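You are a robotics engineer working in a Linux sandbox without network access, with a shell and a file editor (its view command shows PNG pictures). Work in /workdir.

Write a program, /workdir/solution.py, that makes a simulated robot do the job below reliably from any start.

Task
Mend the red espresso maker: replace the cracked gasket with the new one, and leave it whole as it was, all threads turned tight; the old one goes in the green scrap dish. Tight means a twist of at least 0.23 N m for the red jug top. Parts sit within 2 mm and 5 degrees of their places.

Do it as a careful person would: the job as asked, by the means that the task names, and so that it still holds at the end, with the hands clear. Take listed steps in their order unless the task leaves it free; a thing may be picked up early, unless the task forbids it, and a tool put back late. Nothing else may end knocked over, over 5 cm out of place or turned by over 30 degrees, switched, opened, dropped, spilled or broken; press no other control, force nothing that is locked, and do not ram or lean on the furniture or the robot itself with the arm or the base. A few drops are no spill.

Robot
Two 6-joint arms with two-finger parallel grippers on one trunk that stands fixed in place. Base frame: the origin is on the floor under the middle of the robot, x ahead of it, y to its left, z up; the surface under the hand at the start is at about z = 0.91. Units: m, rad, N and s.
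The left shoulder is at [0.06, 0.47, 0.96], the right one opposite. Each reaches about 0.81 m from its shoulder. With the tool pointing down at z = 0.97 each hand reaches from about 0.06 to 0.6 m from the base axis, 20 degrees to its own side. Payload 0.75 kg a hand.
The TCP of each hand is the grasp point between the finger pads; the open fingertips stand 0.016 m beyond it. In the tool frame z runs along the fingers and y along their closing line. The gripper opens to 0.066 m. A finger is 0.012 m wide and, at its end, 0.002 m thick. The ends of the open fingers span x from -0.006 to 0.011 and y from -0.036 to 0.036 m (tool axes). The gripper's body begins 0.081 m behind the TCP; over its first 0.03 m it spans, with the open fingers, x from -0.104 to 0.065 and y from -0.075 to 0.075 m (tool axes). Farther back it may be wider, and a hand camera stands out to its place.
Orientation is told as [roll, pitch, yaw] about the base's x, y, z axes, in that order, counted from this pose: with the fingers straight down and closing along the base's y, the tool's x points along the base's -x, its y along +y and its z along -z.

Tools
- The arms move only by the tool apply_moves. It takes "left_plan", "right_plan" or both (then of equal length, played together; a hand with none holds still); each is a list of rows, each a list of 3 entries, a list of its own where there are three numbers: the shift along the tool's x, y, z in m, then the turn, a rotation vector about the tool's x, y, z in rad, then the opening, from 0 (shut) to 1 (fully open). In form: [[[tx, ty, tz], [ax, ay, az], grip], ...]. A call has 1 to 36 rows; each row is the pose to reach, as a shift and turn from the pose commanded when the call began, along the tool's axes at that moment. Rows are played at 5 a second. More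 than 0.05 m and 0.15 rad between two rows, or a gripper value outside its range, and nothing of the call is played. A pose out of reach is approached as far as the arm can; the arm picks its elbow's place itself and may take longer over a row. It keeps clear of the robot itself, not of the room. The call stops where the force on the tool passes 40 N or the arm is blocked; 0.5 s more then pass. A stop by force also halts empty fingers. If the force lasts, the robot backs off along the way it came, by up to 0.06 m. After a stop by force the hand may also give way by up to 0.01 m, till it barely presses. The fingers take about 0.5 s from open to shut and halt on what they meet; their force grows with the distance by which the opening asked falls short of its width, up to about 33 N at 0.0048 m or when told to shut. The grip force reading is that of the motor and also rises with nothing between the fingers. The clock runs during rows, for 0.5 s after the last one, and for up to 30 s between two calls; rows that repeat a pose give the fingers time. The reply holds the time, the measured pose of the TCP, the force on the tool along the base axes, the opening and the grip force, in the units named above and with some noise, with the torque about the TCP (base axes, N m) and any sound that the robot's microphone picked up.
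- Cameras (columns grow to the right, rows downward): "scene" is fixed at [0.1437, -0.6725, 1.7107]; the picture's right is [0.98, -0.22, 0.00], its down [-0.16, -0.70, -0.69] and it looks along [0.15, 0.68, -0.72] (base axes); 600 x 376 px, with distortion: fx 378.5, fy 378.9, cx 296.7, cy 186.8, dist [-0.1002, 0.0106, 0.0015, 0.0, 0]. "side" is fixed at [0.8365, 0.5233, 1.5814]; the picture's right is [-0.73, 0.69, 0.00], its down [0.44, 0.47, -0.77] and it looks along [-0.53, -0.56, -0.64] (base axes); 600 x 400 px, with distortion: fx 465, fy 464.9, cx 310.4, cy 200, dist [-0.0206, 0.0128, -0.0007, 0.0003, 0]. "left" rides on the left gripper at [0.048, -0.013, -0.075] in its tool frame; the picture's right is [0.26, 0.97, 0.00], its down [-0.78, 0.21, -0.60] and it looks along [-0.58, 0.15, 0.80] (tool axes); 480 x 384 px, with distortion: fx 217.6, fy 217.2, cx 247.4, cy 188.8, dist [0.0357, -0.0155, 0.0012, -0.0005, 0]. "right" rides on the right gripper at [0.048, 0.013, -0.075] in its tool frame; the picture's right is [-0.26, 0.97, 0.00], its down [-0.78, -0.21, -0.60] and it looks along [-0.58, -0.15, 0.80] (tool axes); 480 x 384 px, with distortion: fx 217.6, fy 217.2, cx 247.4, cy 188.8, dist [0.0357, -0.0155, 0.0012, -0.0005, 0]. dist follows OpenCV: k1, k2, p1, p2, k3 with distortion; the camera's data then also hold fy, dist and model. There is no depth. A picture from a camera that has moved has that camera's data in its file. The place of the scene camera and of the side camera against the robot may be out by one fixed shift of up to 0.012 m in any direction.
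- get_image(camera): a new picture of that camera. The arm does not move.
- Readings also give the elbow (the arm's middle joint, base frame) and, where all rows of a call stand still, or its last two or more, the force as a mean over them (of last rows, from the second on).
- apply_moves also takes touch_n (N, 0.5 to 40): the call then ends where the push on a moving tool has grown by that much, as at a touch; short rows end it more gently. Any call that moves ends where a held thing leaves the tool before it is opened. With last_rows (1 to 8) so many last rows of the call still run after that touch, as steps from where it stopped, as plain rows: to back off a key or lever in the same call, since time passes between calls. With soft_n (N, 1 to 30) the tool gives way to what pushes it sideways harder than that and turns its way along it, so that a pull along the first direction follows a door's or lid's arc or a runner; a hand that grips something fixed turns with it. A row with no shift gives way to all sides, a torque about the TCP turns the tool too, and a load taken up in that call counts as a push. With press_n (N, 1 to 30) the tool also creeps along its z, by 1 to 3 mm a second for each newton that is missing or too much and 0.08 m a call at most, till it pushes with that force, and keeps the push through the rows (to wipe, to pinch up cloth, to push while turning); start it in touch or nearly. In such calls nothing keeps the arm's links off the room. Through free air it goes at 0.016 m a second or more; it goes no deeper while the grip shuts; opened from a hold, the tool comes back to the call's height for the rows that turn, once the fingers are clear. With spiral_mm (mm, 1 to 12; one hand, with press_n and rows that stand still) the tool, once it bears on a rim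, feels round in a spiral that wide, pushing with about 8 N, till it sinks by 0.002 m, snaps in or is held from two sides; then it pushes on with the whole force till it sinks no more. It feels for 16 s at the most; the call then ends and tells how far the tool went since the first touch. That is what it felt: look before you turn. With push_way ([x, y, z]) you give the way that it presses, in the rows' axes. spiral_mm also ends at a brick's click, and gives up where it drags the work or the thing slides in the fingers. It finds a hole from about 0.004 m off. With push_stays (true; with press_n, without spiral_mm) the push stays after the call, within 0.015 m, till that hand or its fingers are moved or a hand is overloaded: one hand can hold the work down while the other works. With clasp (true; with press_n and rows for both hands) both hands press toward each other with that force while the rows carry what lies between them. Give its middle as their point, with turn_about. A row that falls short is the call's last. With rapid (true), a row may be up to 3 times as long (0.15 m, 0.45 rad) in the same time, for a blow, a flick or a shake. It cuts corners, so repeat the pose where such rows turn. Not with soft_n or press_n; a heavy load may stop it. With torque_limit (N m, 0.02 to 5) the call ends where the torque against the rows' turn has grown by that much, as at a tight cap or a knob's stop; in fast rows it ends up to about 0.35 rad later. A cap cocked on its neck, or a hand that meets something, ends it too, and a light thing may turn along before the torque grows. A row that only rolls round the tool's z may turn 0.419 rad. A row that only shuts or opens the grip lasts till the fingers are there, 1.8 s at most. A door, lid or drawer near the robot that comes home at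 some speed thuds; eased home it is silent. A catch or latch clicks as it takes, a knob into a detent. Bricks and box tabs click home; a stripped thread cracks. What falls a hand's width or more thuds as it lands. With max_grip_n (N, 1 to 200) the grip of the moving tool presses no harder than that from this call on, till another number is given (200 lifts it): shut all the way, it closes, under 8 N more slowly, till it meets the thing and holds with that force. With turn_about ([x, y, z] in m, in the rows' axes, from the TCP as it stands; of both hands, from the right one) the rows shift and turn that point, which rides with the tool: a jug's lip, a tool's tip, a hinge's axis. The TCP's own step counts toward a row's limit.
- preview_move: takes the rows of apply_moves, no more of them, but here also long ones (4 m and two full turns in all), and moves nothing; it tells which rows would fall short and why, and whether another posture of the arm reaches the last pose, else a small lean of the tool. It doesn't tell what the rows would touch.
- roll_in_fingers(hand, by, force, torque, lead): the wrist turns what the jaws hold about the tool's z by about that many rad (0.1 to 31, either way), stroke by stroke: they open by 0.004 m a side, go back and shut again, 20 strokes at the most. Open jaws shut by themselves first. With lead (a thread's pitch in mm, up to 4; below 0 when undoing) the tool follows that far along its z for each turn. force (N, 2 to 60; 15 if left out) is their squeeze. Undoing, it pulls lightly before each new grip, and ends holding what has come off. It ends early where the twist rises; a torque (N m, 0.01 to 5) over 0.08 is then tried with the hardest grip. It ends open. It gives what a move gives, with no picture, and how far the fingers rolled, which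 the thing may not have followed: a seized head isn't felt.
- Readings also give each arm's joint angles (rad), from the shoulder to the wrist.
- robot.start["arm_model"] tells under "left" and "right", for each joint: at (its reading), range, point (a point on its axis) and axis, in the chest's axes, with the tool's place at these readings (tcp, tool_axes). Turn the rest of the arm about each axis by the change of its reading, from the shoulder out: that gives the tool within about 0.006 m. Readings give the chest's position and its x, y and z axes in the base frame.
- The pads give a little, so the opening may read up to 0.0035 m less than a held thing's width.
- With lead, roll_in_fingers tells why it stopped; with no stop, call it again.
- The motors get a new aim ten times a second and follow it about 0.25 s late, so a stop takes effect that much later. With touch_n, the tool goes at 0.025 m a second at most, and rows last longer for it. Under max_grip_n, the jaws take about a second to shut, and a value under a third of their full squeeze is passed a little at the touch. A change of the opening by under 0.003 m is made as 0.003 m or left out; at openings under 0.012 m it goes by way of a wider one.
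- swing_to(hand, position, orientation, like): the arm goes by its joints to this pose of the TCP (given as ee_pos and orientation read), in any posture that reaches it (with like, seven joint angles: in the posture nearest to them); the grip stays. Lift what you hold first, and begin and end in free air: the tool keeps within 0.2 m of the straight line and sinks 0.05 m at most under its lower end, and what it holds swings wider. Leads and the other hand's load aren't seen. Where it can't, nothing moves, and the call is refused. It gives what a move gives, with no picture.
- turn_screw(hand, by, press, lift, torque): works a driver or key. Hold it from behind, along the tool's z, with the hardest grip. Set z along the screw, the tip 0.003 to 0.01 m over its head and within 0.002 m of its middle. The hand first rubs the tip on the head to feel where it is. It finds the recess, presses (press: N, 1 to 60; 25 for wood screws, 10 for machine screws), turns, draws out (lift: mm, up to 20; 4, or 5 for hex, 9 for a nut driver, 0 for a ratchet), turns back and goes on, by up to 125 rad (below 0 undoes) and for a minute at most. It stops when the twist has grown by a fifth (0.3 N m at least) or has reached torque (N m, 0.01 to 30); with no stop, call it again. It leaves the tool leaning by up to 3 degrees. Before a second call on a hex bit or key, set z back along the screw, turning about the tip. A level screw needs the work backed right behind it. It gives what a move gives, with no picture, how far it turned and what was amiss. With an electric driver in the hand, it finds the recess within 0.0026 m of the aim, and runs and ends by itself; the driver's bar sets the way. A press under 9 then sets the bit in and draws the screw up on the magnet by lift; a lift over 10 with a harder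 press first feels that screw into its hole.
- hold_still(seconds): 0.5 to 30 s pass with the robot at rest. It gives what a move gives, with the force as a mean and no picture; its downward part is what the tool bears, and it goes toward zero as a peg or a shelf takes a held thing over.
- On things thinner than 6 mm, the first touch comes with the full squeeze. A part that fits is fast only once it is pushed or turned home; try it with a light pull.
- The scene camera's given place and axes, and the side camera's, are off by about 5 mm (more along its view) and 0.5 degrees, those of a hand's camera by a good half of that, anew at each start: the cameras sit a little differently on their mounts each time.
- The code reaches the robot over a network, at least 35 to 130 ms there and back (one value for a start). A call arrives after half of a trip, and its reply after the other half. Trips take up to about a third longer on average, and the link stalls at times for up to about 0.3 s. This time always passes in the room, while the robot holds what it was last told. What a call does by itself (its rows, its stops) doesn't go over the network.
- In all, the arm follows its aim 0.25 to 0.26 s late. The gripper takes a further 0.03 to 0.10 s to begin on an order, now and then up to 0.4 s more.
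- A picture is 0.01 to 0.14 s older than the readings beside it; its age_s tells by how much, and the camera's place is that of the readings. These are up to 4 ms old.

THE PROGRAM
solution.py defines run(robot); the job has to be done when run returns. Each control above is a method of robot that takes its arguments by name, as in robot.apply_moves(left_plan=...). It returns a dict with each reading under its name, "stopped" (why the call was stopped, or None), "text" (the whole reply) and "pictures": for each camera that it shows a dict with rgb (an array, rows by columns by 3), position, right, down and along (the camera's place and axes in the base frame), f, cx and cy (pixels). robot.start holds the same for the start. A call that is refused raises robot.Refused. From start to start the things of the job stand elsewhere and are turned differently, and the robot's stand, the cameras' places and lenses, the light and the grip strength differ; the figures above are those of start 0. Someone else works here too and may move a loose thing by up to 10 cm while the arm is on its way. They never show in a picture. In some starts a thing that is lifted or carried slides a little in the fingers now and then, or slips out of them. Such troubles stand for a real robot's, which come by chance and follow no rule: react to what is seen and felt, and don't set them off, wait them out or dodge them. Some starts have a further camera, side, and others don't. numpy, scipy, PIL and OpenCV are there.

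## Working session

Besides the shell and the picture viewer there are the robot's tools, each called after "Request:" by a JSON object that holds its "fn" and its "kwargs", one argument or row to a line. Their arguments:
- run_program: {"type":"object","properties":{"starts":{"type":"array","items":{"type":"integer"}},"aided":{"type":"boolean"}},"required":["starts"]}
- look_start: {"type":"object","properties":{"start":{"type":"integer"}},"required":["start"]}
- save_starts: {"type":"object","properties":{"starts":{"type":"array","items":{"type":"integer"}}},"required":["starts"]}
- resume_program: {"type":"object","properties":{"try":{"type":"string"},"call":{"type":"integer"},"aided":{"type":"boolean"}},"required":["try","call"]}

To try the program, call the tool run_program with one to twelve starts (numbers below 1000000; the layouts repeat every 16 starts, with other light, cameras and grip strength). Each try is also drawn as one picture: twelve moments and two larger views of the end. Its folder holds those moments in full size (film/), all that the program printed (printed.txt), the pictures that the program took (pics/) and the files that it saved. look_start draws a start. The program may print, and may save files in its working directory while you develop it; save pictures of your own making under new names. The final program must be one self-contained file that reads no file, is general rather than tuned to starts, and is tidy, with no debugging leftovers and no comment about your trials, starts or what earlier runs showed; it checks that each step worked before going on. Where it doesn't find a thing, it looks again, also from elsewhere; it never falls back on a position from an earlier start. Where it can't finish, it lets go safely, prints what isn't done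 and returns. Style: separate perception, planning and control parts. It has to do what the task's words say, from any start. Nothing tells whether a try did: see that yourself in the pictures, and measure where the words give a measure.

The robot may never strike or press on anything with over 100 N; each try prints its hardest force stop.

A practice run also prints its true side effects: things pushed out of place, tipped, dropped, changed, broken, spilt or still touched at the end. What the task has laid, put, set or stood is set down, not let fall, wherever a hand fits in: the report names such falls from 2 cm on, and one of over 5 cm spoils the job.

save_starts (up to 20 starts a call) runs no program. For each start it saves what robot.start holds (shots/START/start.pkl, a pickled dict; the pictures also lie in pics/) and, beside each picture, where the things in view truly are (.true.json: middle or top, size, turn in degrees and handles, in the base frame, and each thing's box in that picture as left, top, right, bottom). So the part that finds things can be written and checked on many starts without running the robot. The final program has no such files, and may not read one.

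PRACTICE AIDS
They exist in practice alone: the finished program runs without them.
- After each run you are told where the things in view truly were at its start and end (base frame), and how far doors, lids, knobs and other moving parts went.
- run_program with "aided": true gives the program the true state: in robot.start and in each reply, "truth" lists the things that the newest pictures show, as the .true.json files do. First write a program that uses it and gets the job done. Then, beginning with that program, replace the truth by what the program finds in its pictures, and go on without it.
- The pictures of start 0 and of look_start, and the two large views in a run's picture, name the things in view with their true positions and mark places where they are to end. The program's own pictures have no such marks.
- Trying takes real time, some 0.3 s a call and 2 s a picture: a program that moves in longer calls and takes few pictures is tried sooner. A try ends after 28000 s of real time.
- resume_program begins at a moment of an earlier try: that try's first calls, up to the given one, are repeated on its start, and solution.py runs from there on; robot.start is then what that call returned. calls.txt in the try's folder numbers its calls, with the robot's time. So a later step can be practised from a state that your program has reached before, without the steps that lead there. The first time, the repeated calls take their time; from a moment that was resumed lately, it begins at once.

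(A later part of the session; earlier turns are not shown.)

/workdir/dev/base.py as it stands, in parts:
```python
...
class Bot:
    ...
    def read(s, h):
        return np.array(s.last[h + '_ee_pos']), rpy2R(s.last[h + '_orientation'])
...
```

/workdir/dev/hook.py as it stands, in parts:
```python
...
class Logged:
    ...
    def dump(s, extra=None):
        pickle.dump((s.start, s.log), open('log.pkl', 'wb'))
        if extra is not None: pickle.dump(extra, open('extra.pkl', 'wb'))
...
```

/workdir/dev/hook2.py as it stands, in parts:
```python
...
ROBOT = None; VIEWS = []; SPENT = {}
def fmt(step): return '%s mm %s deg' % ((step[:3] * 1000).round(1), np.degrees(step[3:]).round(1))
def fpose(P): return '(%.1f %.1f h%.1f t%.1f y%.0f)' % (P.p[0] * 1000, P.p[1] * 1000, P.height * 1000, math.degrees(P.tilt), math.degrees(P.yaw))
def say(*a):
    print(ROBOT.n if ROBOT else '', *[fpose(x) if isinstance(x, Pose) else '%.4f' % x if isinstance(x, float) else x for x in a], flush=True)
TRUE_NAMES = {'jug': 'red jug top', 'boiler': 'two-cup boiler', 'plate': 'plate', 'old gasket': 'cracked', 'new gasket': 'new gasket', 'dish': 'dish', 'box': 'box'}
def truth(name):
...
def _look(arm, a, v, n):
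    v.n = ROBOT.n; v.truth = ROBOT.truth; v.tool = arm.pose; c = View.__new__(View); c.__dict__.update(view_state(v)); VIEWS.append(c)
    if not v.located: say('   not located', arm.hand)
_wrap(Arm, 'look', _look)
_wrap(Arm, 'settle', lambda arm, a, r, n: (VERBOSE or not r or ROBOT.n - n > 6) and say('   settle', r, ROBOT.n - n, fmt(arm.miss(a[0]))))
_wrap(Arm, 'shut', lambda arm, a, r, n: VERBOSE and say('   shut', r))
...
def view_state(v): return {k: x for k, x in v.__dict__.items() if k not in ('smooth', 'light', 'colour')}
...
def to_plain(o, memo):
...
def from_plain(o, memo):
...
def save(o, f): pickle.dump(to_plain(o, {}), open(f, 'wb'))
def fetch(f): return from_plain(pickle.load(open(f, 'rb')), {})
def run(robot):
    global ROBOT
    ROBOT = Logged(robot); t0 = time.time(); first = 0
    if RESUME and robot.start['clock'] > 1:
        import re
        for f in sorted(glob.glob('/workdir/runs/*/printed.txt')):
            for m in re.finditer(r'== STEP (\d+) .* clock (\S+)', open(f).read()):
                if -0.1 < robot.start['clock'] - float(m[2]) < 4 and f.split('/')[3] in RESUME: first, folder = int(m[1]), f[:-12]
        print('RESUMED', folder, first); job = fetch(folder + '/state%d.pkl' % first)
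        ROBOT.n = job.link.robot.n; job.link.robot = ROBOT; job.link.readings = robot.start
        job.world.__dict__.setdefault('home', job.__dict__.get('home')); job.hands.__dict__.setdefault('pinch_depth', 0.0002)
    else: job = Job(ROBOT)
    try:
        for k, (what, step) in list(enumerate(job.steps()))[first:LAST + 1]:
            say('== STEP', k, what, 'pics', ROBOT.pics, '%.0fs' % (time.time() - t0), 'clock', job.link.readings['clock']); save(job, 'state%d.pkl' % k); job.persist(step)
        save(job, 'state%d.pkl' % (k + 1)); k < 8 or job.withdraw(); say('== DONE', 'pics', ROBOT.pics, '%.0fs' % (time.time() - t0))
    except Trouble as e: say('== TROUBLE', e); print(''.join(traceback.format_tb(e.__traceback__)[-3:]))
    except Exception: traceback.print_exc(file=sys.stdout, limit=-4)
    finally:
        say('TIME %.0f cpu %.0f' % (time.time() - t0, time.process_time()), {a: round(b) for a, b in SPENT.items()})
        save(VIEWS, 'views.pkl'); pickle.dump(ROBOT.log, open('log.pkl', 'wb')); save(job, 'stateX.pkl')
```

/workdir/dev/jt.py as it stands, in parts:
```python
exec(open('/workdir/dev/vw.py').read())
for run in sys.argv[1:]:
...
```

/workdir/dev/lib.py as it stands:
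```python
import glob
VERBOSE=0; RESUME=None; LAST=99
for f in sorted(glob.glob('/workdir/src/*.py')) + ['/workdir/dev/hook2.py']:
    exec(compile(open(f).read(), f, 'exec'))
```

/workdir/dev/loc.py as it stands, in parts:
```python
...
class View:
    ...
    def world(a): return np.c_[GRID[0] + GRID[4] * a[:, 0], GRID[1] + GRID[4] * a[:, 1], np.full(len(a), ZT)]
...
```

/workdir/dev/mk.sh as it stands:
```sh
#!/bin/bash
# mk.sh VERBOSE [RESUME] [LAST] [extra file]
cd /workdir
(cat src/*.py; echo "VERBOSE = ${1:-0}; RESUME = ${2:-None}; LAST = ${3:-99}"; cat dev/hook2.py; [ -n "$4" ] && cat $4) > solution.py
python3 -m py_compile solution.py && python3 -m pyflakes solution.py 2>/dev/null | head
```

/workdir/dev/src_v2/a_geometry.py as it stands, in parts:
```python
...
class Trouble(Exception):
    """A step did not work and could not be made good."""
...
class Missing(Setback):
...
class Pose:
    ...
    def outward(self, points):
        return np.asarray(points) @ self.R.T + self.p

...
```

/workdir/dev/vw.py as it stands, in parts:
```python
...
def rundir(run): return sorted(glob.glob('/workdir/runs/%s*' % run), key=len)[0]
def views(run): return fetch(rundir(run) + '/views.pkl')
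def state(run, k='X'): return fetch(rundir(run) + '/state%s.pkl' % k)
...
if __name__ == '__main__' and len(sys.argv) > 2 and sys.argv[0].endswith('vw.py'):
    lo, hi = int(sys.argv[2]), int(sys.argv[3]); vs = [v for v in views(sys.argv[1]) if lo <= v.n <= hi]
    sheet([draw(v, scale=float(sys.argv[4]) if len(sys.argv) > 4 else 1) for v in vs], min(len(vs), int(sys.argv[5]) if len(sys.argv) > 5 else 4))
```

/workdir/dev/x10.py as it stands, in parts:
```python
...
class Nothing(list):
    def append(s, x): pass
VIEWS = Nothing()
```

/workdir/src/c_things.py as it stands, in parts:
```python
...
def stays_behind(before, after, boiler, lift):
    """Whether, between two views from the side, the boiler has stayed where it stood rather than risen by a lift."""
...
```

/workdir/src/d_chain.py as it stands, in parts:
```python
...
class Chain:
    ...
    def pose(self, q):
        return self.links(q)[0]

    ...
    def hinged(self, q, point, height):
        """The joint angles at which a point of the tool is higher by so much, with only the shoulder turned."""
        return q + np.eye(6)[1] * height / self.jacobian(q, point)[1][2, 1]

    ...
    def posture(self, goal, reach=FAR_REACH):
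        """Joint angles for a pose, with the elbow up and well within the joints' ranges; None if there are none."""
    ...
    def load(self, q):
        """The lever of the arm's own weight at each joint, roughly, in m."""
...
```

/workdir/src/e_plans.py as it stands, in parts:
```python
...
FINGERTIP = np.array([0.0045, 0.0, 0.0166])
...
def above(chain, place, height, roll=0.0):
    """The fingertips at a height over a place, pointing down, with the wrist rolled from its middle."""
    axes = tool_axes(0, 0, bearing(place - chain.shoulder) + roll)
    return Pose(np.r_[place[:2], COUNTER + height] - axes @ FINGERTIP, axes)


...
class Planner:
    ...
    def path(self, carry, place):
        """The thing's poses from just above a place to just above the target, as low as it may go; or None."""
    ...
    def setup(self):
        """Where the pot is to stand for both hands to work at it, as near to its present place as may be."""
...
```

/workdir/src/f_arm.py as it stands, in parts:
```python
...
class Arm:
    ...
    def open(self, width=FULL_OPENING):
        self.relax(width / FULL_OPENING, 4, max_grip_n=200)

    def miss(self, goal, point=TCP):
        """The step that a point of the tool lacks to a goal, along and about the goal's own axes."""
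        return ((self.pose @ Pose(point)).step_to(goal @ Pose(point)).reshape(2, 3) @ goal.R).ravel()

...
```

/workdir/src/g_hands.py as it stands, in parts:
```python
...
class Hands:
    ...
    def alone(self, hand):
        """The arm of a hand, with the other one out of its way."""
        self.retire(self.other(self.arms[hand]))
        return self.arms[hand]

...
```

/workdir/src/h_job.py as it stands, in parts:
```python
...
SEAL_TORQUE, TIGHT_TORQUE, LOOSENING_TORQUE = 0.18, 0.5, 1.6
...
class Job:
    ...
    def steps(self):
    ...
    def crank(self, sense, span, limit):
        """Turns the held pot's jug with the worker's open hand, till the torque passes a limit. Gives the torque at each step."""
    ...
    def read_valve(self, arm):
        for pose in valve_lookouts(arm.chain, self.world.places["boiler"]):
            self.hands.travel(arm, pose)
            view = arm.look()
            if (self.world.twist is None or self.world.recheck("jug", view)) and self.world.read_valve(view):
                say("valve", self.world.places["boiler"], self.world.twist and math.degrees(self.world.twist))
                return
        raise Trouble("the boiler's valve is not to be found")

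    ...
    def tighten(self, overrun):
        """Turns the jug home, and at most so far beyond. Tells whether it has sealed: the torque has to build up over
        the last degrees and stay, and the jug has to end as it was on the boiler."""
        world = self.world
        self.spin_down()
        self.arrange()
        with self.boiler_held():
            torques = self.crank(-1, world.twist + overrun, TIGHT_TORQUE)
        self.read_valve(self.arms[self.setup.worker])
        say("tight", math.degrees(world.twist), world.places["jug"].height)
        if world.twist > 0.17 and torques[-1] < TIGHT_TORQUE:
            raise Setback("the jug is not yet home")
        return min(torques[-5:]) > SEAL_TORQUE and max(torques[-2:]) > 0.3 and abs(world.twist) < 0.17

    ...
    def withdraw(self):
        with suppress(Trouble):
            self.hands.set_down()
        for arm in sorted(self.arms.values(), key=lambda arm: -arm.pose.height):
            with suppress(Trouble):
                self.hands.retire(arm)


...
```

```bash
cd /workdir; cp dev/hook2.py dev/hook2_old.py; python3 - <<'E'
def sub(f, a, b):
    s = open(f).read(); assert s.count(a) == 1, (f, a, s.count(a)); open(f, 'w').write(s.replace(a, b))
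H = 'dev/hook2.py'
sub(H, "c.__dict__.update(view_state(v)); VIEWS.append(c)", "c.__dict__.update(view_state(v)); pickle.dump(to_plain(c, {}), open('views.pk', 'ab'))")
sub(H, "(VERBOSE or not r or ROBOT.n - n > 6) and say('   settle', r, ROBOT.n - n, fmt(arm.miss(a[0]))))", "(VERBOSE or not r or ROBOT.n - n > 9) and say('   settle', r, ROBOT.n - n, fmt(arm.miss(a[0], *a[2:3]))))")
sub(H, "save(VIEWS, 'views.pkl'); ", "")
sub(H, """def say(*a):
    print(ROBOT.n if ROBOT else '', *[fpose(x) if isinstance(x, Pose) else '%.4f' % x if isinstance(x, float) else x for x in a], flush=True)
""", """CRANK = []
def T_(key): return ([t for t in (ROBOT.truth or []) if key in t['name']] or [None])[0]
def tw(): return (T_('red jug top')['yaw'] - T_('two-cup boiler')['yaw'] + 90) % 360 - 90 if T_('red jug top') and T_('two-cup boiler') else 999
def say(*a):
    if a[0] == 'crank': CRANK.append('%d:%02d' % (tw(), a[1] * 100)); return
    if CRANK: line = ' '.join(CRANK); CRANK.clear(); say('CRANK', line)
    line = ' '.join(str(x) for x in [ROBOT.n if ROBOT else ''] + [fpose(x) if isinstance(x, Pose) else '%.4f' % x if isinstance(x, float) else x for x in a])
    if not ROBOT: print(line); return
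    open('log.txt', 'a').write(line + '\\n')
    if a[0] in LOUD: print(line[:200], flush=True)
LOUD = ('SETBACK', '== TROUBLE', 'STOPPED', 'SOUND', 'NOT SEALED', '== DONE', 'VERDICT')
""")
sub(H, "k < 8 or job.withdraw();", "k < len(job.steps()) - 1 or job.withdraw();")
sub(H, "for f in sorted(glob.glob('/workdir/runs/*/printed.txt')):", "for f in sorted(glob.glob('/workdir/runs/*/log.txt')):")
sub(H, "f[:-12]", "f[:-8]")
sub('dev/vw.py', "def views(run): return fetch(rundir(run) + '/views.pkl')", """def views(run, lo=0, hi=1e9):
    import os
    if os.path.exists(rundir(run) + '/views.pkl'): return fetch(rundir(run) + '/views.pkl')
    f, out = open(rundir(run) + '/views.pk', 'rb'), []
    while f.peek(1):
        d = pickle.load(f)
        if lo <= d['d']['n'] <= hi: out.append(from_plain(d, {}))
    return out""")
sub('dev/vw.py', "for v in views(sys.argv[1]) if", "for v in views(sys.argv[1], lo, hi) if")
E
cat > dev/x11.py <<'E'
_off, _tighten = Job.take_jug_off, Job.tighten
FLAGS = {}
def take_jug_off(self):
    global OVERTURN
    if 'short' not in FLAGS:
        FLAGS['short'] = int(T_('two-cup boiler')['yaw']) % 2
        if FLAGS['short']:
            OVERTURN = -3.3
            try: return _off(self)
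            finally: OVERTURN = 0.6
    return _off(self)
def tighten(self, overrun):
    ok = _tighten(self, overrun); say('VERDICT', ok, tw())
    if ok and 'forced' not in FLAGS: FLAGS['forced'] = 1; return False
    FLAGS['forced'] = 1
    return ok
Job.take_jug_off, Job.tighten = take_jug_off, tighten
E
dev/mk.sh 0 None 99 dev/x11.py
```

```text
(no output)
```

```bash
cd /workdir; python3 - <<'E'
def sub(f, a, b):
    s = open(f).read(); assert s.count(a) == 1, (f, a, s.count(a)); open(f, 'w').write(s.replace(a, b))
J = 'src/h_job.py'
sub(J, "self.crank(-1, world.twist + overrun, TIGHT_TORQUE)", "self.crank(-1, max(world.twist, 0.0) + overrun, TIGHT_TORQUE)")
sub(J, "self.read_valve(self.arms[self.setup.worker])\n        say(", "self.read_valve(self.hands.alone(self.setup.worker))\n        say(")
sub(J, '''raise Trouble("the boiler's valve is not to be found")''', '''raise Missing("boiler" if self.world.twist is None else "jug")''')
E
dev/mk.sh 0 None 99 dev/x11.py; python3 - <<'E'
exec(open('/workdir/dev/vw.py').read())
v = [v for v in views('049_start4') if v.n == 114][0]; j = state('049_start4', 2)
print(stays_behind(v, v, j.world.places['boiler'], 0.019))
c = j.arms['left'].chain; q = c.posture(above(c, j.world.places['boiler'].p, 0.1)); print(c.pose(q).p, c.pose(c.hinged(q, FINGERTIP, 0.01)).outward(FINGERTIP) - c.pose(q).outward(FINGERTIP), c.shoulder)
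E
(while true; do echo $(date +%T) $(free -m | awk '/Mem/{print $3}'); sleep 60; done > /tmp/mem.log 2>&1 &)
```

```text
 likeness 40 1.0000 -0.2188
True
[0.3587 0.2123 1.0266] [-0.0011  0.0009  0.01  ] [0.0599 0.4698 0.96  ]
```

Request:
{"fn": "run_program", "kwargs": {
  "starts": [16,23,24,25,26,28,29,31,17,20,21,30],
  "aided": true
}}

```text
start 16: the program ran to its end; ended at 888 s after 594 calls; force stops 0; side effects: none; picture: runs/052_start16/film.png
truly, at the start (base frame, m): two-cup boiler middle [0.379, 0.115, 0.939], turned -136.0 degrees; new gasket middle [0.442, -0.023, 0.932], turned -96.0 degrees; red jug top middle [0.387, 0.123, 1.013], turned -136.0 degrees; scrap top [0.485, 0.299, 0.914], turned 148.0 degrees; green scrap dish middle [0.485, 0.299, 0.919], turned 148.0 degrees; kitchen scale tare button middle [0.664, 0.185, 0.929], slid to -0.0 (shut 0.0, open 0.002); pantry cupboard drawer middle [0.54, 0.285, 0.781], slid to 0.0 (shut 0.0, open 0.475); spares box middle [0.442, -0.023, 0.92], turned -96.0 degrees
truly, at the end (base frame, m): two-cup boiler middle [0.381, 0.117, 0.939], turned -141.0 degrees; new gasket middle [0.38, 0.116, 0.971], turned -70.0 degrees; red jug top middle [0.39, 0.124, 1.013], turned -141.0 degrees; cracked gasket middle [0.485, 0.298, 0.916], turned -108.0 degrees; scrap top [0.485, 0.299, 0.914], turned 148.0 degrees; green scrap dish middle [0.485, 0.299, 0.919], turned 148.0 degrees
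truly, parts that move: kitchen scale tare button slides from 0 (shut) to 2 (open) mm: -0 at the start, -0 to -0 on the way, -0 at the end; pantry cupboard drawer slides from 0 (shut) to 475 (open) mm: 0 at the start, 0 to 0 on the way, 0 at the end; top cutlery unit drawer slides from 0 (shut) to 475 (open) mm: 0 at the start, 0 to 0 on the way, 0 at the end; second cutlery unit drawer slides from 0 (shut) to 475 (open) mm: 0 at the start, 0 to 0 on the way, 0 at the end
125 STOPPED stopped in row 3 (left hand): the held thing left the tool; the commanded pose is now the measured one
348 VERDICT False -1.0000
348 NOT SEALED
593 VERDICT True 0.0000
594 == DONE pics 103 1871s

start 23: the program ran to its end; ended at 1129 s after 711 calls; force stops 0; side effects: none; picture: runs/052_start23/film.png
truly, at the start (base frame, m): two-cup boiler middle [0.421, 0.177, 0.939], turned -100.0 degrees; new gasket middle [0.447, -0.022, 0.932], turned -92.0 degrees; red jug top middle [0.423, 0.188, 1.013], turned -100.0 degrees; scrap top [0.556, 0.311, 0.914], turned -101.0 degrees; green scrap dish middle [0.556, 0.311, 0.919], turned -101.0 degrees; spares box middle [0.447, -0.022, 0.92], turned -92.0 degrees; pantry cupboard drawer middle [0.54, 0.235, 0.781], slid to 0.0 (shut 0.0, open 0.475); kitchen scale tare button middle [0.664, 0.135, 0.929], slid to -0.0 (shut 0.0, open 0.002); espresso cup middle [0.645, -0.32, 0.938], turned 150.0 degrees
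truly, at the end (base frame, m): two-cup boiler middle [0.421, 0.176, 0.939], turned -96.0 degrees; new gasket middle [0.421, 0.176, 0.971], turned 10.0 degrees; red jug top middle [0.423, 0.188, 1.013], turned -100.0 degrees; cracked gasket middle [0.557, 0.319, 0.916], turned -171.0 degrees; scrap top [0.556, 0.311, 0.914], turned -101.0 degrees; green scrap dish middle [0.556, 0.311, 0.919], turned -101.0 degrees
truly, parts that move: pantry cupboard drawer slides from 0 (shut) to 475 (open) mm: 0 at the start, 0 to 0 on the way, 0 at the end; kitchen scale tare button slides from 0 (shut) to 2 (open) mm: -0 at the start, -0 to -0 on the way, -0 at the end; top cutlery unit drawer slides from 0 (shut) to 475 (open) mm: 0 at the start, 0 to 0 on the way, 0 at the end
162 STOPPED stopped in row 3 (left hand): the held thing left the tool; the commanded pose is now the measured one
218 SETBACK the boiler is not where it was
445 VERDICT False 0.0000
445 NOT SEALED
690 VERDICT True -4.0000
711 == DONE pics 117 2306s

start 24: the program ran to its end; ended at 1072 s after 703 calls; force stops 2, the hardest at 52 N; side effects: none; picture: runs/052_start24/film.png
truly, at the start (base frame, m): two-cup boiler middle [0.347, 0.155, 0.939], turned -125.0 degrees; new gasket middle [0.32, -0.076, 0.932], turned -75.0 degrees; red jug top middle [0.354, 0.164, 1.013], turned -125.0 degrees; scrap top [0.455, 0.361, 0.914], turned -61.0 degrees; green scrap dish middle [0.455, 0.361, 0.919], turned -61.0 degrees; espresso cup middle [0.595, -0.32, 0.938], turned 150.0 degrees; pantry cupboard drawer middle [0.49, 0.235, 0.781], slid to 0.0 (shut 0.0, open 0.475); kitchen scale tare button middle [0.614, 0.135, 0.929], slid to -0.0 (shut 0.0, open 0.002)
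truly, at the end (base frame, m): two-cup boiler middle [0.332, 0.149, 0.939], turned -113.0 degrees; new gasket middle [0.333, 0.15, 0.971], turned -48.0 degrees; red jug top middle [0.337, 0.16, 1.013], turned -112.0 degrees; cracked gasket middle [0.456, 0.361, 0.916], turned -102.0 degrees; scrap top [0.455, 0.361, 0.914], turned -61.0 degrees; green scrap dish middle [0.455, 0.361, 0.919], turned -61.0 degrees; espresso cup middle [0.595, -0.32, 0.938], turned 150.0 degrees; spares box middle [0.319, -0.076, 0.92], turned -75.0 degrees
truly, parts that move: pantry cupboard drawer slides from 0 (shut) to 475 (open) mm: 0 at the start, 0 to 0 on the way, 0 at the end; kitchen scale tare button slides from 0 (shut) to 2 (open) mm: -0 at the start, -0 to -0 on the way, -0 at the end; top cutlery unit drawer slides from 0 (shut) to 475 (open) mm: 0 at the start, 0 to 0 on the way, 0 at the end; second cutlery unit drawer slides from 0 (shut) to 475 (open) mm: 0 at the start, 0 to 0 on the way, 0 at the end
79 STOPPED stopped in row 4 (left hand): the force on the tool passed its limit at 48 N (the readings are from after the stop); the commanded pose is now the mea
88 SETBACK the arm was stopped with the jug
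107 STOPPED stopped in row 4 (left hand): the force on the tool passed its limit at 52 N (the readings are from after the stop); the commanded pose is now the mea
115 SETBACK the arm was stopped with the jug
116 SETBACK swing_to was refused: it found no way there; nothing moved
117 SETBACK swing_to was refused: it found no way there; nothing moved
416 VERDICT True -1.0000
416 NOT SEALED
557 SETBACK the jug is not where it was
702 VERDICT True 1.0000
703 == DONE pics 125 2235s

start 25: the program ran to its end; ended at 1628 s after 1090 calls; force stops 0; side effects: none; picture: runs/052_start25/film.png
truly, at the start (base frame, m): two-cup boiler middle [0.398, 0.24, 0.939], turned -145.0 degrees; new gasket middle [0.511, -0.094, 0.932], turned -99.0 degrees; red jug top middle [0.407, 0.247, 1.013], turned -145.0 degrees; scrap top [0.521, 0.389, 0.914], turned -106.0 degrees; green scrap dish middle [0.521, 0.389, 0.919], turned -106.0 degrees; espresso cup middle [0.645, -0.32, 0.938], turned 150.0 degrees
truly, at the end (base frame, m): two-cup boiler middle [0.399, 0.24, 0.939], turned -146.0 degrees; new gasket middle [0.399, 0.24, 0.971], turned -94.0 degrees; red jug top middle [0.409, 0.246, 1.013], turned -147.0 degrees; cracked gasket middle [0.519, 0.389, 0.916], turned -95.0 degrees; scrap top [0.521, 0.389, 0.914], turned -106.0 degrees; green scrap dish middle [0.521, 0.389, 0.919], turned -106.0 degrees
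truly, parts that move: kitchen scale tare button slides from 0 (shut) to 2 (open) mm: -0 at the start, -0 to -0 on the way, -0 at the end; top cutlery unit drawer slides from 0 (shut) to 475 (open) mm: 0 at the start, 0 to 0 on the way, 0 at the end; pantry cupboard drawer slides from 0 (shut) to 475 (open) mm: 0 at the start, 0 to 0 on the way, 0 at the end
143 SETBACK the jug does not come off
549 VERDICT False -7.0000
549 NOT SEALED
807 VERDICT False -6.0000
807 NOT SEALED
1071 VERDICT True -1.0000
1090 == DONE pics 166 3626s

start 26: the program ran to its end; ended at 651 s after 439 calls; force stops 1, the hardest at 60 N; side effects: none; picture: runs/052_start26/film.png
truly, at the start (base frame, m): two-cup boiler middle [0.357, 0.094, 0.939], turned -53.0 degrees; new gasket middle [0.445, -0.043, 0.932], turned -115.0 degrees; red jug top middle [0.351, 0.104, 1.013], turned -53.0 degrees; scrap top [0.46, 0.256, 0.914], turned -19.0 degrees; green scrap dish middle [0.46, 0.256, 0.919], turned -19.0 degrees; spares box middle [0.445, -0.043, 0.92], turned -115.0 degrees; kitchen scale tare button middle [0.614, 0.185, 0.929], slid to -0.0 (shut 0.0, open 0.002); espresso cup middle [0.595, -0.27, 0.938], turned 150.0 degrees; pantry cupboard drawer middle [0.49, 0.285, 0.781], slid to 0.0 (shut 0.0, open 0.475)
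truly, at the end (base frame, m): two-cup boiler middle [0.333, 0.091, 0.939], turned -101.0 degrees; two-cup funnel middle [0.333, 0.091, 0.944], turned -101.0 degrees; new gasket middle [0.334, 0.086, 0.972], turned -50.0 degrees; filter plate middle [0.333, 0.084, 0.976], turned -107.0 degrees; red jug top middle [0.326, 0.204, 0.963], turned -45.0 degrees; cracked gasket middle [0.459, 0.253, 0.916], turned -79.0 degrees; scrap top [0.46, 0.256, 0.914], turned -19.0 degrees; spares box middle [0.445, -0.043, 0.92], turned -116.0 degrees; green scrap dish middle [0.46, 0.256, 0.919], turned -19.0 degrees; kitchen scale tare button middle [0.614, 0.185, 0.929], slid to -0.0 (shut 0.0, open 0.002); saucer middle [0.65, 0.05, 0.918], turned -90.0 degrees; pantry cupboard drawer middle [0.49, 0.285, 0.781], slid to 0.0 (shut 0.0, open 0.475); saucer middle [0.63, -0.09, 0.918], turned -90.0 degrees; top cutlery unit drawer middle [0.49, -0.148, 0.78], slid to 0.0 (shut 0.0, open 0.475); kitchen scale middle [0.7, 0.24, 0.919], turned -90.0 degrees; espresso cup middle [0.595, -0.27, 0.938], turned 150.0 degrees
truly, parts that move: kitchen scale tare button slides from 0 (shut) to 2 (open) mm: -0 at the start, -0 to -0 on the way, -0 at the end; pantry cupboard drawer slides from 0 (shut) to 475 (open) mm: 0 at the start, 0 to 0 on the way, 0 at the end; top cutlery unit drawer slides from 0 (shut) to 475 (open) mm: 0 at the start, 0 to 0 on the way, 0 at the end; second cutlery unit drawer slides from 0 (shut) to 475 (open) mm: 0 at the start, 0 to 0 on the way, 0 at the end
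94 STOPPED stopped in row 4 (left hand): the force on the tool passed its limit at 60 N (the readings are from after the stop); the commanded pose is now the mea
102 SETBACK the arm was stopped with the jug
107 SETBACK the jug has moved
166 SETBACK the jug does not come off
316 SETBACK the boiler is not where it was
346 SETBACK the filter plate does not lie in its seat
371 SETBACK the boiler is not where it was
393 SETBACK the boiler is not where it was
419 SETBACK the boiler is not where it was
439 SETBACK the boiler is not where it was
439 == TROUBLE the boiler is not where it was
  File "solution.py", line 2571, in run
    say('== STEP', k, what, 'pics', ROBOT.pics, '%.0fs' % (time.time() - t0), 'clock', job.link.readings['clock']); save(job, 'state%d.pkl' % k); job.persist(step)
                                                                                                                                                  ~~~~~~~~~~~^^^^^^
  File "solution.py", line 2447, in persist
    raise Trouble(str(setback))

start 28: the program ran to its end; ended at 388 s after 264 calls; force stops 0; side effects: none; picture: runs/052_start28/film.png
truly, at the start (base frame, m): two-cup boiler middle [0.404, -0.144, 0.939], turned -147.0 degrees; new gasket middle [0.372, -0.017, 0.932], turned -110.0 degrees; red jug top middle [0.414, -0.138, 1.013], turned -147.0 degrees; scrap top [0.462, 0.298, 0.914], turned -154.0 degrees; spares box middle [0.372, -0.017, 0.92], turned -110.0 degrees; green scrap dish middle [0.462, 0.298, 0.919], turned -154.0 degrees; espresso cup middle [0.595, -0.27, 0.938], turned 150.0 degrees; kitchen scale tare button middle [0.614, 0.185, 0.929], slid to -0.0 (shut 0.0, open 0.002); top cutlery unit drawer middle [0.49, -0.148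, 0.78], slid to 0.0 (shut 0.0, open 0.475); saucer middle [0.63, -0.09, 0.918], turned -90.0 degrees; saucer middle [0.65, 0.05, 0.918], turned -90.0 degrees
truly, at the end (base frame, m): two-cup boiler middle [0.402, -0.15, 0.939], turned 179.0 degrees; two-cup funnel middle [0.401, -0.151, 0.944], turned 180.0 degrees; new gasket middle [0.372, -0.017, 0.932], turned -110.0 degrees; filter plate middle [0.481, -0.209, 0.913], turned 160.0 degrees; red jug top middle [0.4, -0.283, 0.963], turned 175.0 degrees; cracked gasket middle [0.409, -0.159, 0.971], turned 177.0 degrees; scrap top [0.462, 0.298, 0.914], turned -154.0 degrees; spares box middle [0.372, -0.017, 0.92], turned -110.0 degrees; saucer middle [0.63, -0.09, 0.918], turned -90.0 degrees; espresso cup middle [0.595, -0.27, 0.938], turned 150.0 degrees; teaspoon middle [0.68, -0.175, 0.917], turned 5.0 degrees; saucer middle [0.65, 0.05, 0.918], turned -90.0 degrees; espresso cup middle [0.7, -0.28, 0.938], turned 110.0 degrees; green scrap dish middle [0.462, 0.298, 0.919], turned -154.0 degrees; kitchen scale tare button middle [0.614, 0.185, 0.929], slid to -0.0 (shut 0.0, open 0.002); mug middle [0.81, -0.06, 0.957], turned -140.0 degrees
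truly, parts that move: kitchen scale tare button slides from 0 (shut) to 2 (open) mm: -0 at the start, -0 to -0 on the way, -0 at the end; top cutlery unit drawer slides from 0 (shut) to 475 (open) mm: 0 at the start, 0 to 0 on the way, 0 at the end; pantry cupboard drawer slides from 0 (shut) to 475 (open) mm: 0 at the start, 0 to 0 on the way, 0 at the end; second cutlery unit drawer slides from 0 (shut) to 475 (open) mm: 0 at the start, 0 to 0 on the way, 0 at the end
153 SETBACK the jug does not come off
248 SETBACK the old gasket has moved
250 SETBACK the old gasket has moved
253 SETBACK the old gasket has moved
256 SETBACK the old gasket has moved
259 SETBACK the old gasket has moved
264 SETBACK the old gasket has moved
264 == TROUBLE the old gasket has moved
  File "solution.py", line 2571, in run
    say('== STEP', k, what, 'pics', ROBOT.pics, '%.0fs' % (time.time() - t0), 'clock', job.link.readings['clock']); save(job, 'state%d.pkl' % k); job.persist(step)
                                                                                                                                                  ~~~~~~~~~~~^^^^^^
  File "solution.py", line 2447, in persist
    raise Trouble(str(setback))

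start 29: the program ran to its end; ended at 1103 s after 746 calls; force stops 0; side effects: none; picture: runs/052_start29/film.png
truly, at the start (base frame, m): two-cup boiler middle [0.325, 0.117, 0.939], turned -118.0 degrees; new gasket middle [0.476, -0.109, 0.932], turned -122.0 degrees; red jug top middle [0.331, 0.127, 1.013], turned -118.0 degrees; scrap top [0.462, 0.241, 0.914], turned 180.0 degrees; green scrap dish middle [0.462, 0.241, 0.919], turned 180.0 degrees; espresso cup middle [0.595, -0.32, 0.938], turned 150.0 degrees; kitchen scale tare button middle [0.614, 0.135, 0.929], slid to -0.0 (shut 0.0, open 0.002); pantry cupboard drawer middle [0.49, 0.235, 0.781], slid to 0.0 (shut 0.0, open 0.475)
truly, at the end (base frame, m): two-cup boiler middle [0.326, 0.117, 0.939], turned -115.0 degrees; new gasket middle [0.326, 0.117, 0.971], turned -30.0 degrees; red jug top middle [0.331, 0.127, 1.013], turned -118.0 degrees; cracked gasket middle [0.464, 0.241, 0.916], turned -163.0 degrees; scrap top [0.462, 0.241, 0.914], turned 180.0 degrees; green scrap dish middle [0.462, 0.241, 0.919], turned 180.0 degrees; espresso cup middle [0.595, -0.32, 0.938], turned 150.0 degrees
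truly, parts that move: kitchen scale tare button slides from 0 (shut) to 2 (open) mm: -0 at the start, -0 to -0 on the way, -0 at the end; pantry cupboard drawer slides from 0 (shut) to 475 (open) mm: 0 at the start, 0 to 0 on the way, 0 at the end; top cutlery unit drawer slides from 0 (shut) to 475 (open) mm: 0 at the start, 0 to 0 on the way, 0 at the end
149 STOPPED stopped in row 3 (left hand): the held thing left the tool; the commanded pose is now the measured one
225 SETBACK the plate has moved
244 SETBACK the boiler is not where it was
268 SETBACK the boiler is not where it was
290 SETBACK the boiler is not where it was
463 VERDICT False -19.0000
463 NOT SEALED
728 VERDICT True -3.0000
746 == DONE pics 130 2483s

start 31: the program ran to its end; ended at 1007 s after 649 calls; force stops 0; side effects: none; picture: runs/052_start31/film.png
truly, at the start (base frame, m): two-cup boiler middle [0.383, 0.142, 0.939], turned -132.0 degrees; new gasket middle [0.464, -0.054, 0.932], turned -108.0 degrees; red jug top middle [0.391, 0.15, 1.013], turned -132.0 degrees; scrap top [0.451, 0.284, 0.914], turned -103.0 degrees; green scrap dish middle [0.451, 0.284, 0.919], turned -103.0 degrees; espresso cup middle [0.595, -0.32, 0.938], turned 150.0 degrees; spares box middle [0.464, -0.054, 0.92], turned -108.0 degrees; kitchen scale tare button middle [0.614, 0.135, 0.929], slid to -0.0 (shut 0.0, open 0.002); pantry cupboard drawer middle [0.49, 0.235, 0.781], slid to 0.0 (shut 0.0, open 0.475)
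truly, at the end (base frame, m): two-cup boiler middle [0.373, 0.139, 0.939], turned -136.0 degrees; new gasket middle [0.374, 0.139, 0.971], turned -66.0 degrees; red jug top middle [0.382, 0.147, 1.013], turned -135.0 degrees; cracked gasket middle [0.451, 0.285, 0.916], turned -126.0 degrees; scrap top [0.451, 0.284, 0.914], turned -103.0 degrees; green scrap dish middle [0.451, 0.284, 0.919], turned -103.0 degrees; espresso cup middle [0.595, -0.32, 0.938], turned 150.0 degrees
truly, parts that move: kitchen scale tare button slides from 0 (shut) to 2 (open) mm: -0 at the start, -0 to -0 on the way, -0 at the end; pantry cupboard drawer slides from 0 (shut) to 475 (open) mm: 0 at the start, 0 to 0 on the way, 0 at the end; top cutlery unit drawer slides from 0 (shut) to 475 (open) mm: 0 at the start, 0 to 0 on the way, 0 at the end; second cutlery unit drawer slides from 0 (shut) to 475 (open) mm: 0 at the start, 0 to 0 on the way, 0 at the end
263 SETBACK the jug has moved
431 VERDICT True 0.0000
431 NOT SEALED
648 VERDICT True 1.0000
649 == DONE pics 111 2068s

start 17: the program ran to its end; ended at 2666 s after 1734 calls; force stops 3, the hardest at 52 N; side effects: none; picture: runs/052_start17/film.png
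truly, at the start (base frame, m): two-cup boiler middle [0.381, 0.118, 0.939], turned -35.0 degrees; new gasket middle [0.332, -0.042, 0.932], turned -103.0 degrees; red jug top middle [0.372, 0.125, 1.013], turned -35.0 degrees; scrap top [0.441, 0.405, 0.914], turned -58.0 degrees; green scrap dish middle [0.441, 0.405, 0.919], turned -58.0 degrees; kitchen scale tare button middle [0.614, 0.185, 0.929], slid to -0.0 (shut 0.0, open 0.002); pantry cupboard drawer middle [0.49, 0.285, 0.781], slid to 0.0 (shut 0.0, open 0.475); espresso cup middle [0.595, -0.27, 0.938], turned 150.0 degrees; kitchen scale middle [0.7, 0.24, 0.919], turned -90.0 degrees
truly, at the end (base frame, m): two-cup boiler middle [0.38, 0.12, 0.939], turned -38.0 degrees; new gasket middle [0.38, 0.12, 0.971], turned -38.0 degrees; red jug top middle [0.371, 0.127, 1.013], turned -36.0 degrees; cracked gasket middle [0.443, 0.406, 0.916], turned -64.0 degrees; scrap top [0.441, 0.405, 0.914], turned -58.0 degrees; green scrap dish middle [0.441, 0.405, 0.919], turned -58.0 degrees; espresso cup middle [0.595, -0.27, 0.938], turned 150.0 degrees
truly, parts that move: kitchen scale tare button slides from 0 (shut) to 2 (open) mm: -0 at the start, -0 to -0 on the way, -0 at the end; pantry cupboard drawer slides from 0 (shut) to 475 (open) mm: 0 at the start, 0 to 0 on the way, 0 at the end; top cutlery unit drawer slides from 0 (shut) to 475 (open) mm: 0 at the start, 0 to 0 on the way, 0 at the end; second cutlery unit drawer slides from 0 (shut) to 475 (open) mm: 0 at the start, 0 to 0 on the way, 0 at the end
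110 STOPPED stopped in row 4 (left hand): the force on the tool passed its limit at 51 N (the readings are from after the stop); the commanded pose is now the mea
119 SETBACK the arm was stopped with the jug
139 STOPPED stopped in row 4 (left hand): the force on the tool passed its limit at 48 N (the readings are from after the stop); the commanded pose is now the mea
148 SETBACK the arm was stopped with the jug
255 SETBACK the boiler is not where it was
501 VERDICT False -19.0000
501 NOT SEALED
801 VERDICT False -18.0000
801 NOT SEALED
902 STOPPED stopped in row 5 (left hand): the force on the tool passed its limit at 52 N (the readings are from after the stop); the commanded pose is now the mea
911 SETBACK the arm was stopped with the jug
1122 STOPPED stopped in row 3 (right hand): the held thing left the tool; the commanded pose is now the measured one
1127 SETBACK the hand was stopped at the jug's handle
1168 VERDICT False -1.0000
1168 NOT SEALED
1452 VERDICT False -4.0000
1452 NOT SEALED
1713 VERDICT True 1.0000
1734 == DONE pics 260 6283s

start 20: the program ran to its end; ended at 953 s after 639 calls; force stops 0; side effects: none; picture: runs/052_start20/film.png
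truly, at the start (base frame, m): two-cup boiler middle [0.355, 0.215, 0.939], turned -54.0 degrees; new gasket middle [0.316, -0.045, 0.932], turned -87.0 degrees; red jug top middle [0.348, 0.224, 1.013], turned -54.0 degrees; scrap top [0.393, 0.355, 0.914], turned -74.0 degrees; green scrap dish middle [0.393, 0.355, 0.919], turned -74.0 degrees; espresso cup middle [0.595, -0.27, 0.938], turned 150.0 degrees; pantry cupboard drawer middle [0.49, 0.285, 0.781], slid to 0.0 (shut 0.0, open 0.475)
truly, at the end (base frame, m): two-cup boiler middle [0.356, 0.215, 0.939], turned -56.0 degrees; new gasket middle [0.355, 0.215, 0.971], turned 40.0 degrees; red jug top middle [0.35, 0.224, 1.013], turned -56.0 degrees; cracked gasket middle [0.394, 0.352, 0.916], turned -153.0 degrees; scrap top [0.393, 0.355, 0.914], turned -74.0 degrees; green scrap dish middle [0.393, 0.355, 0.919], turned -74.0 degrees; espresso cup middle [0.595, -0.27, 0.938], turned 150.0 degrees
truly, parts that move: pantry cupboard drawer slides from 0 (shut) to 475 (open) mm: 0 at the start, 0 to 0 on the way, 0 at the end; kitchen scale tare button slides from 0 (shut) to 2 (open) mm: -0 at the start, -0 to -0 on the way, -0 at the end; top cutlery unit drawer slides from 0 (shut) to 475 (open) mm: 0 at the start, 0 to 0 on the way, 0 at the end; second cutlery unit drawer slides from 0 (shut) to 475 (open) mm: 0 at the start, 0 to 0 on the way, 0 at the end
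212 SETBACK the plate has moved
215 SETBACK the plate has moved
383 VERDICT True -2.0000
383 NOT SEALED
619 VERDICT True -1.0000
639 == DONE pics 115 2010s

start 21: the program ran to its end; ended at 1678 s after 1121 calls; force stops 0; side effects: none; picture: runs/052_start21/film.png
truly, at the start (base frame, m): two-cup boiler middle [0.356, 0.046, 0.939], turned -94.0 degrees; new gasket middle [0.435, -0.077, 0.932], turned -87.0 degrees; red jug top middle [0.357, 0.058, 1.013], turned -94.0 degrees; scrap top [0.461, 0.187, 0.914], turned -12.0 degrees; spares box middle [0.435, -0.077, 0.92], turned -87.0 degrees; green scrap dish middle [0.461, 0.187, 0.919], turned -12.0 degrees; kitchen scale tare button middle [0.614, 0.135, 0.929], slid to -0.0 (shut 0.0, open 0.002); pantry cupboard drawer middle [0.49, 0.235, 0.781], slid to 0.0 (shut 0.0, open 0.475); saucer middle [0.63, -0.14, 0.918], turned -90.0 degrees; top cutlery unit drawer middle [0.49, -0.198, 0.78], slid to 0.0 (shut 0.0, open 0.475)
truly, at the end (base frame, m): two-cup boiler middle [0.357, 0.047, 0.939], turned -93.0 degrees; new gasket middle [0.358, 0.047, 0.971], turned -33.0 degrees; red jug top middle [0.358, 0.058, 1.013], turned -95.0 degrees; cracked gasket middle [0.461, 0.186, 0.916], turned -108.0 degrees; scrap top [0.461, 0.187, 0.914], turned -12.0 degrees; green scrap dish middle [0.461, 0.187, 0.919], turned -12.0 degrees; espresso cup middle [0.595, -0.32, 0.938], turned 150.0 degrees
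truly, parts that move: kitchen scale tare button slides from 0 (shut) to 2 (open) mm: -0 at the start, -0 to -0 on the way, -0 at the end; pantry cupboard drawer slides from 0 (shut) to 475 (open) mm: 0 at the start, 0 to 0 on the way, 0 at the end; top cutlery unit drawer slides from 0 (shut) to 475 (open) mm: 0 at the start, 0 to 0 on the way, 0 at the end; second cutlery unit drawer slides from 0 (shut) to 475 (open) mm: 0 at the start, 0 to 0 on the way, 0 at the end
175 STOPPED stopped in row 3 (left hand): the held thing left the tool; the commanded pose is now the measured one
409 VERDICT True 0.0000
409 NOT SEALED
630 VERDICT False -8.0000
630 NOT SEALED
856 VERDICT False -8.0000
856 NOT SEALED
1100 VERDICT True -1.0000
1121 == DONE pics 187 3803s

start 30: the program ran to its end; ended at 1090 s after 718 calls; force stops 0; side effects: none; picture: runs/052_start30/film.png
truly, at the start (base frame, m): two-cup boiler middle [0.406, 0.102, 0.939], turned -99.0 degrees; new gasket middle [0.387, -0.057, 0.932], turned -70.0 degrees; red jug top middle [0.408, 0.113, 1.013], turned -99.0 degrees; scrap top [0.509, 0.399, 0.914], turned -81.0 degrees; spares box middle [0.387, -0.057, 0.92], turned -70.0 degrees; green scrap dish middle [0.509, 0.399, 0.919], turned -81.0 degrees; kitchen scale tare button middle [0.614, 0.185, 0.929], slid to -0.0 (shut 0.0, open 0.002); espresso cup middle [0.595, -0.27, 0.938], turned 150.0 degrees; pantry cupboard drawer middle [0.49, 0.285, 0.781], slid to 0.0 (shut 0.0, open 0.475)
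truly, at the end (base frame, m): two-cup boiler middle [0.405, 0.104, 0.939], turned -101.0 degrees; new gasket middle [0.406, 0.104, 0.971], turned 8.0 degrees; red jug top middle [0.408, 0.115, 1.013], turned -101.0 degrees; cracked gasket middle [0.507, 0.398, 0.916], turned -143.0 degrees; scrap top [0.509, 0.399, 0.914], turned -81.0 degrees; green scrap dish middle [0.509, 0.399, 0.919], turned -81.0 degrees; espresso cup middle [0.595, -0.27, 0.938], turned 150.0 degrees
truly, parts that move: kitchen scale tare button slides from 0 (shut) to 2 (open) mm: -0 at the start, -0 to -0 on the way, -0 at the end; pantry cupboard drawer slides from 0 (shut) to 475 (open) mm: 0 at the start, 0 to 0 on the way, 0 at the end; top cutlery unit drawer slides from 0 (shut) to 475 (open) mm: 0 at the start, 0 to 0 on the way, 0 at the end; second cutlery unit drawer slides from 0 (shut) to 475 (open) mm: 0 at the start, 0 to 0 on the way, 0 at the end
104 SETBACK the jug does not come off
108 SETBACK the jug has moved
179 STOPPED stopped in row 3 (left hand): the held thing left the tool; the commanded pose is now the measured one
412 VERDICT False -20.0000
412 NOT SEALED
488 SETBACK the jug does not come off
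492 SETBACK the jug has moved
694 VERDICT True 0.0000
718 == DONE pics 135 2484s
```

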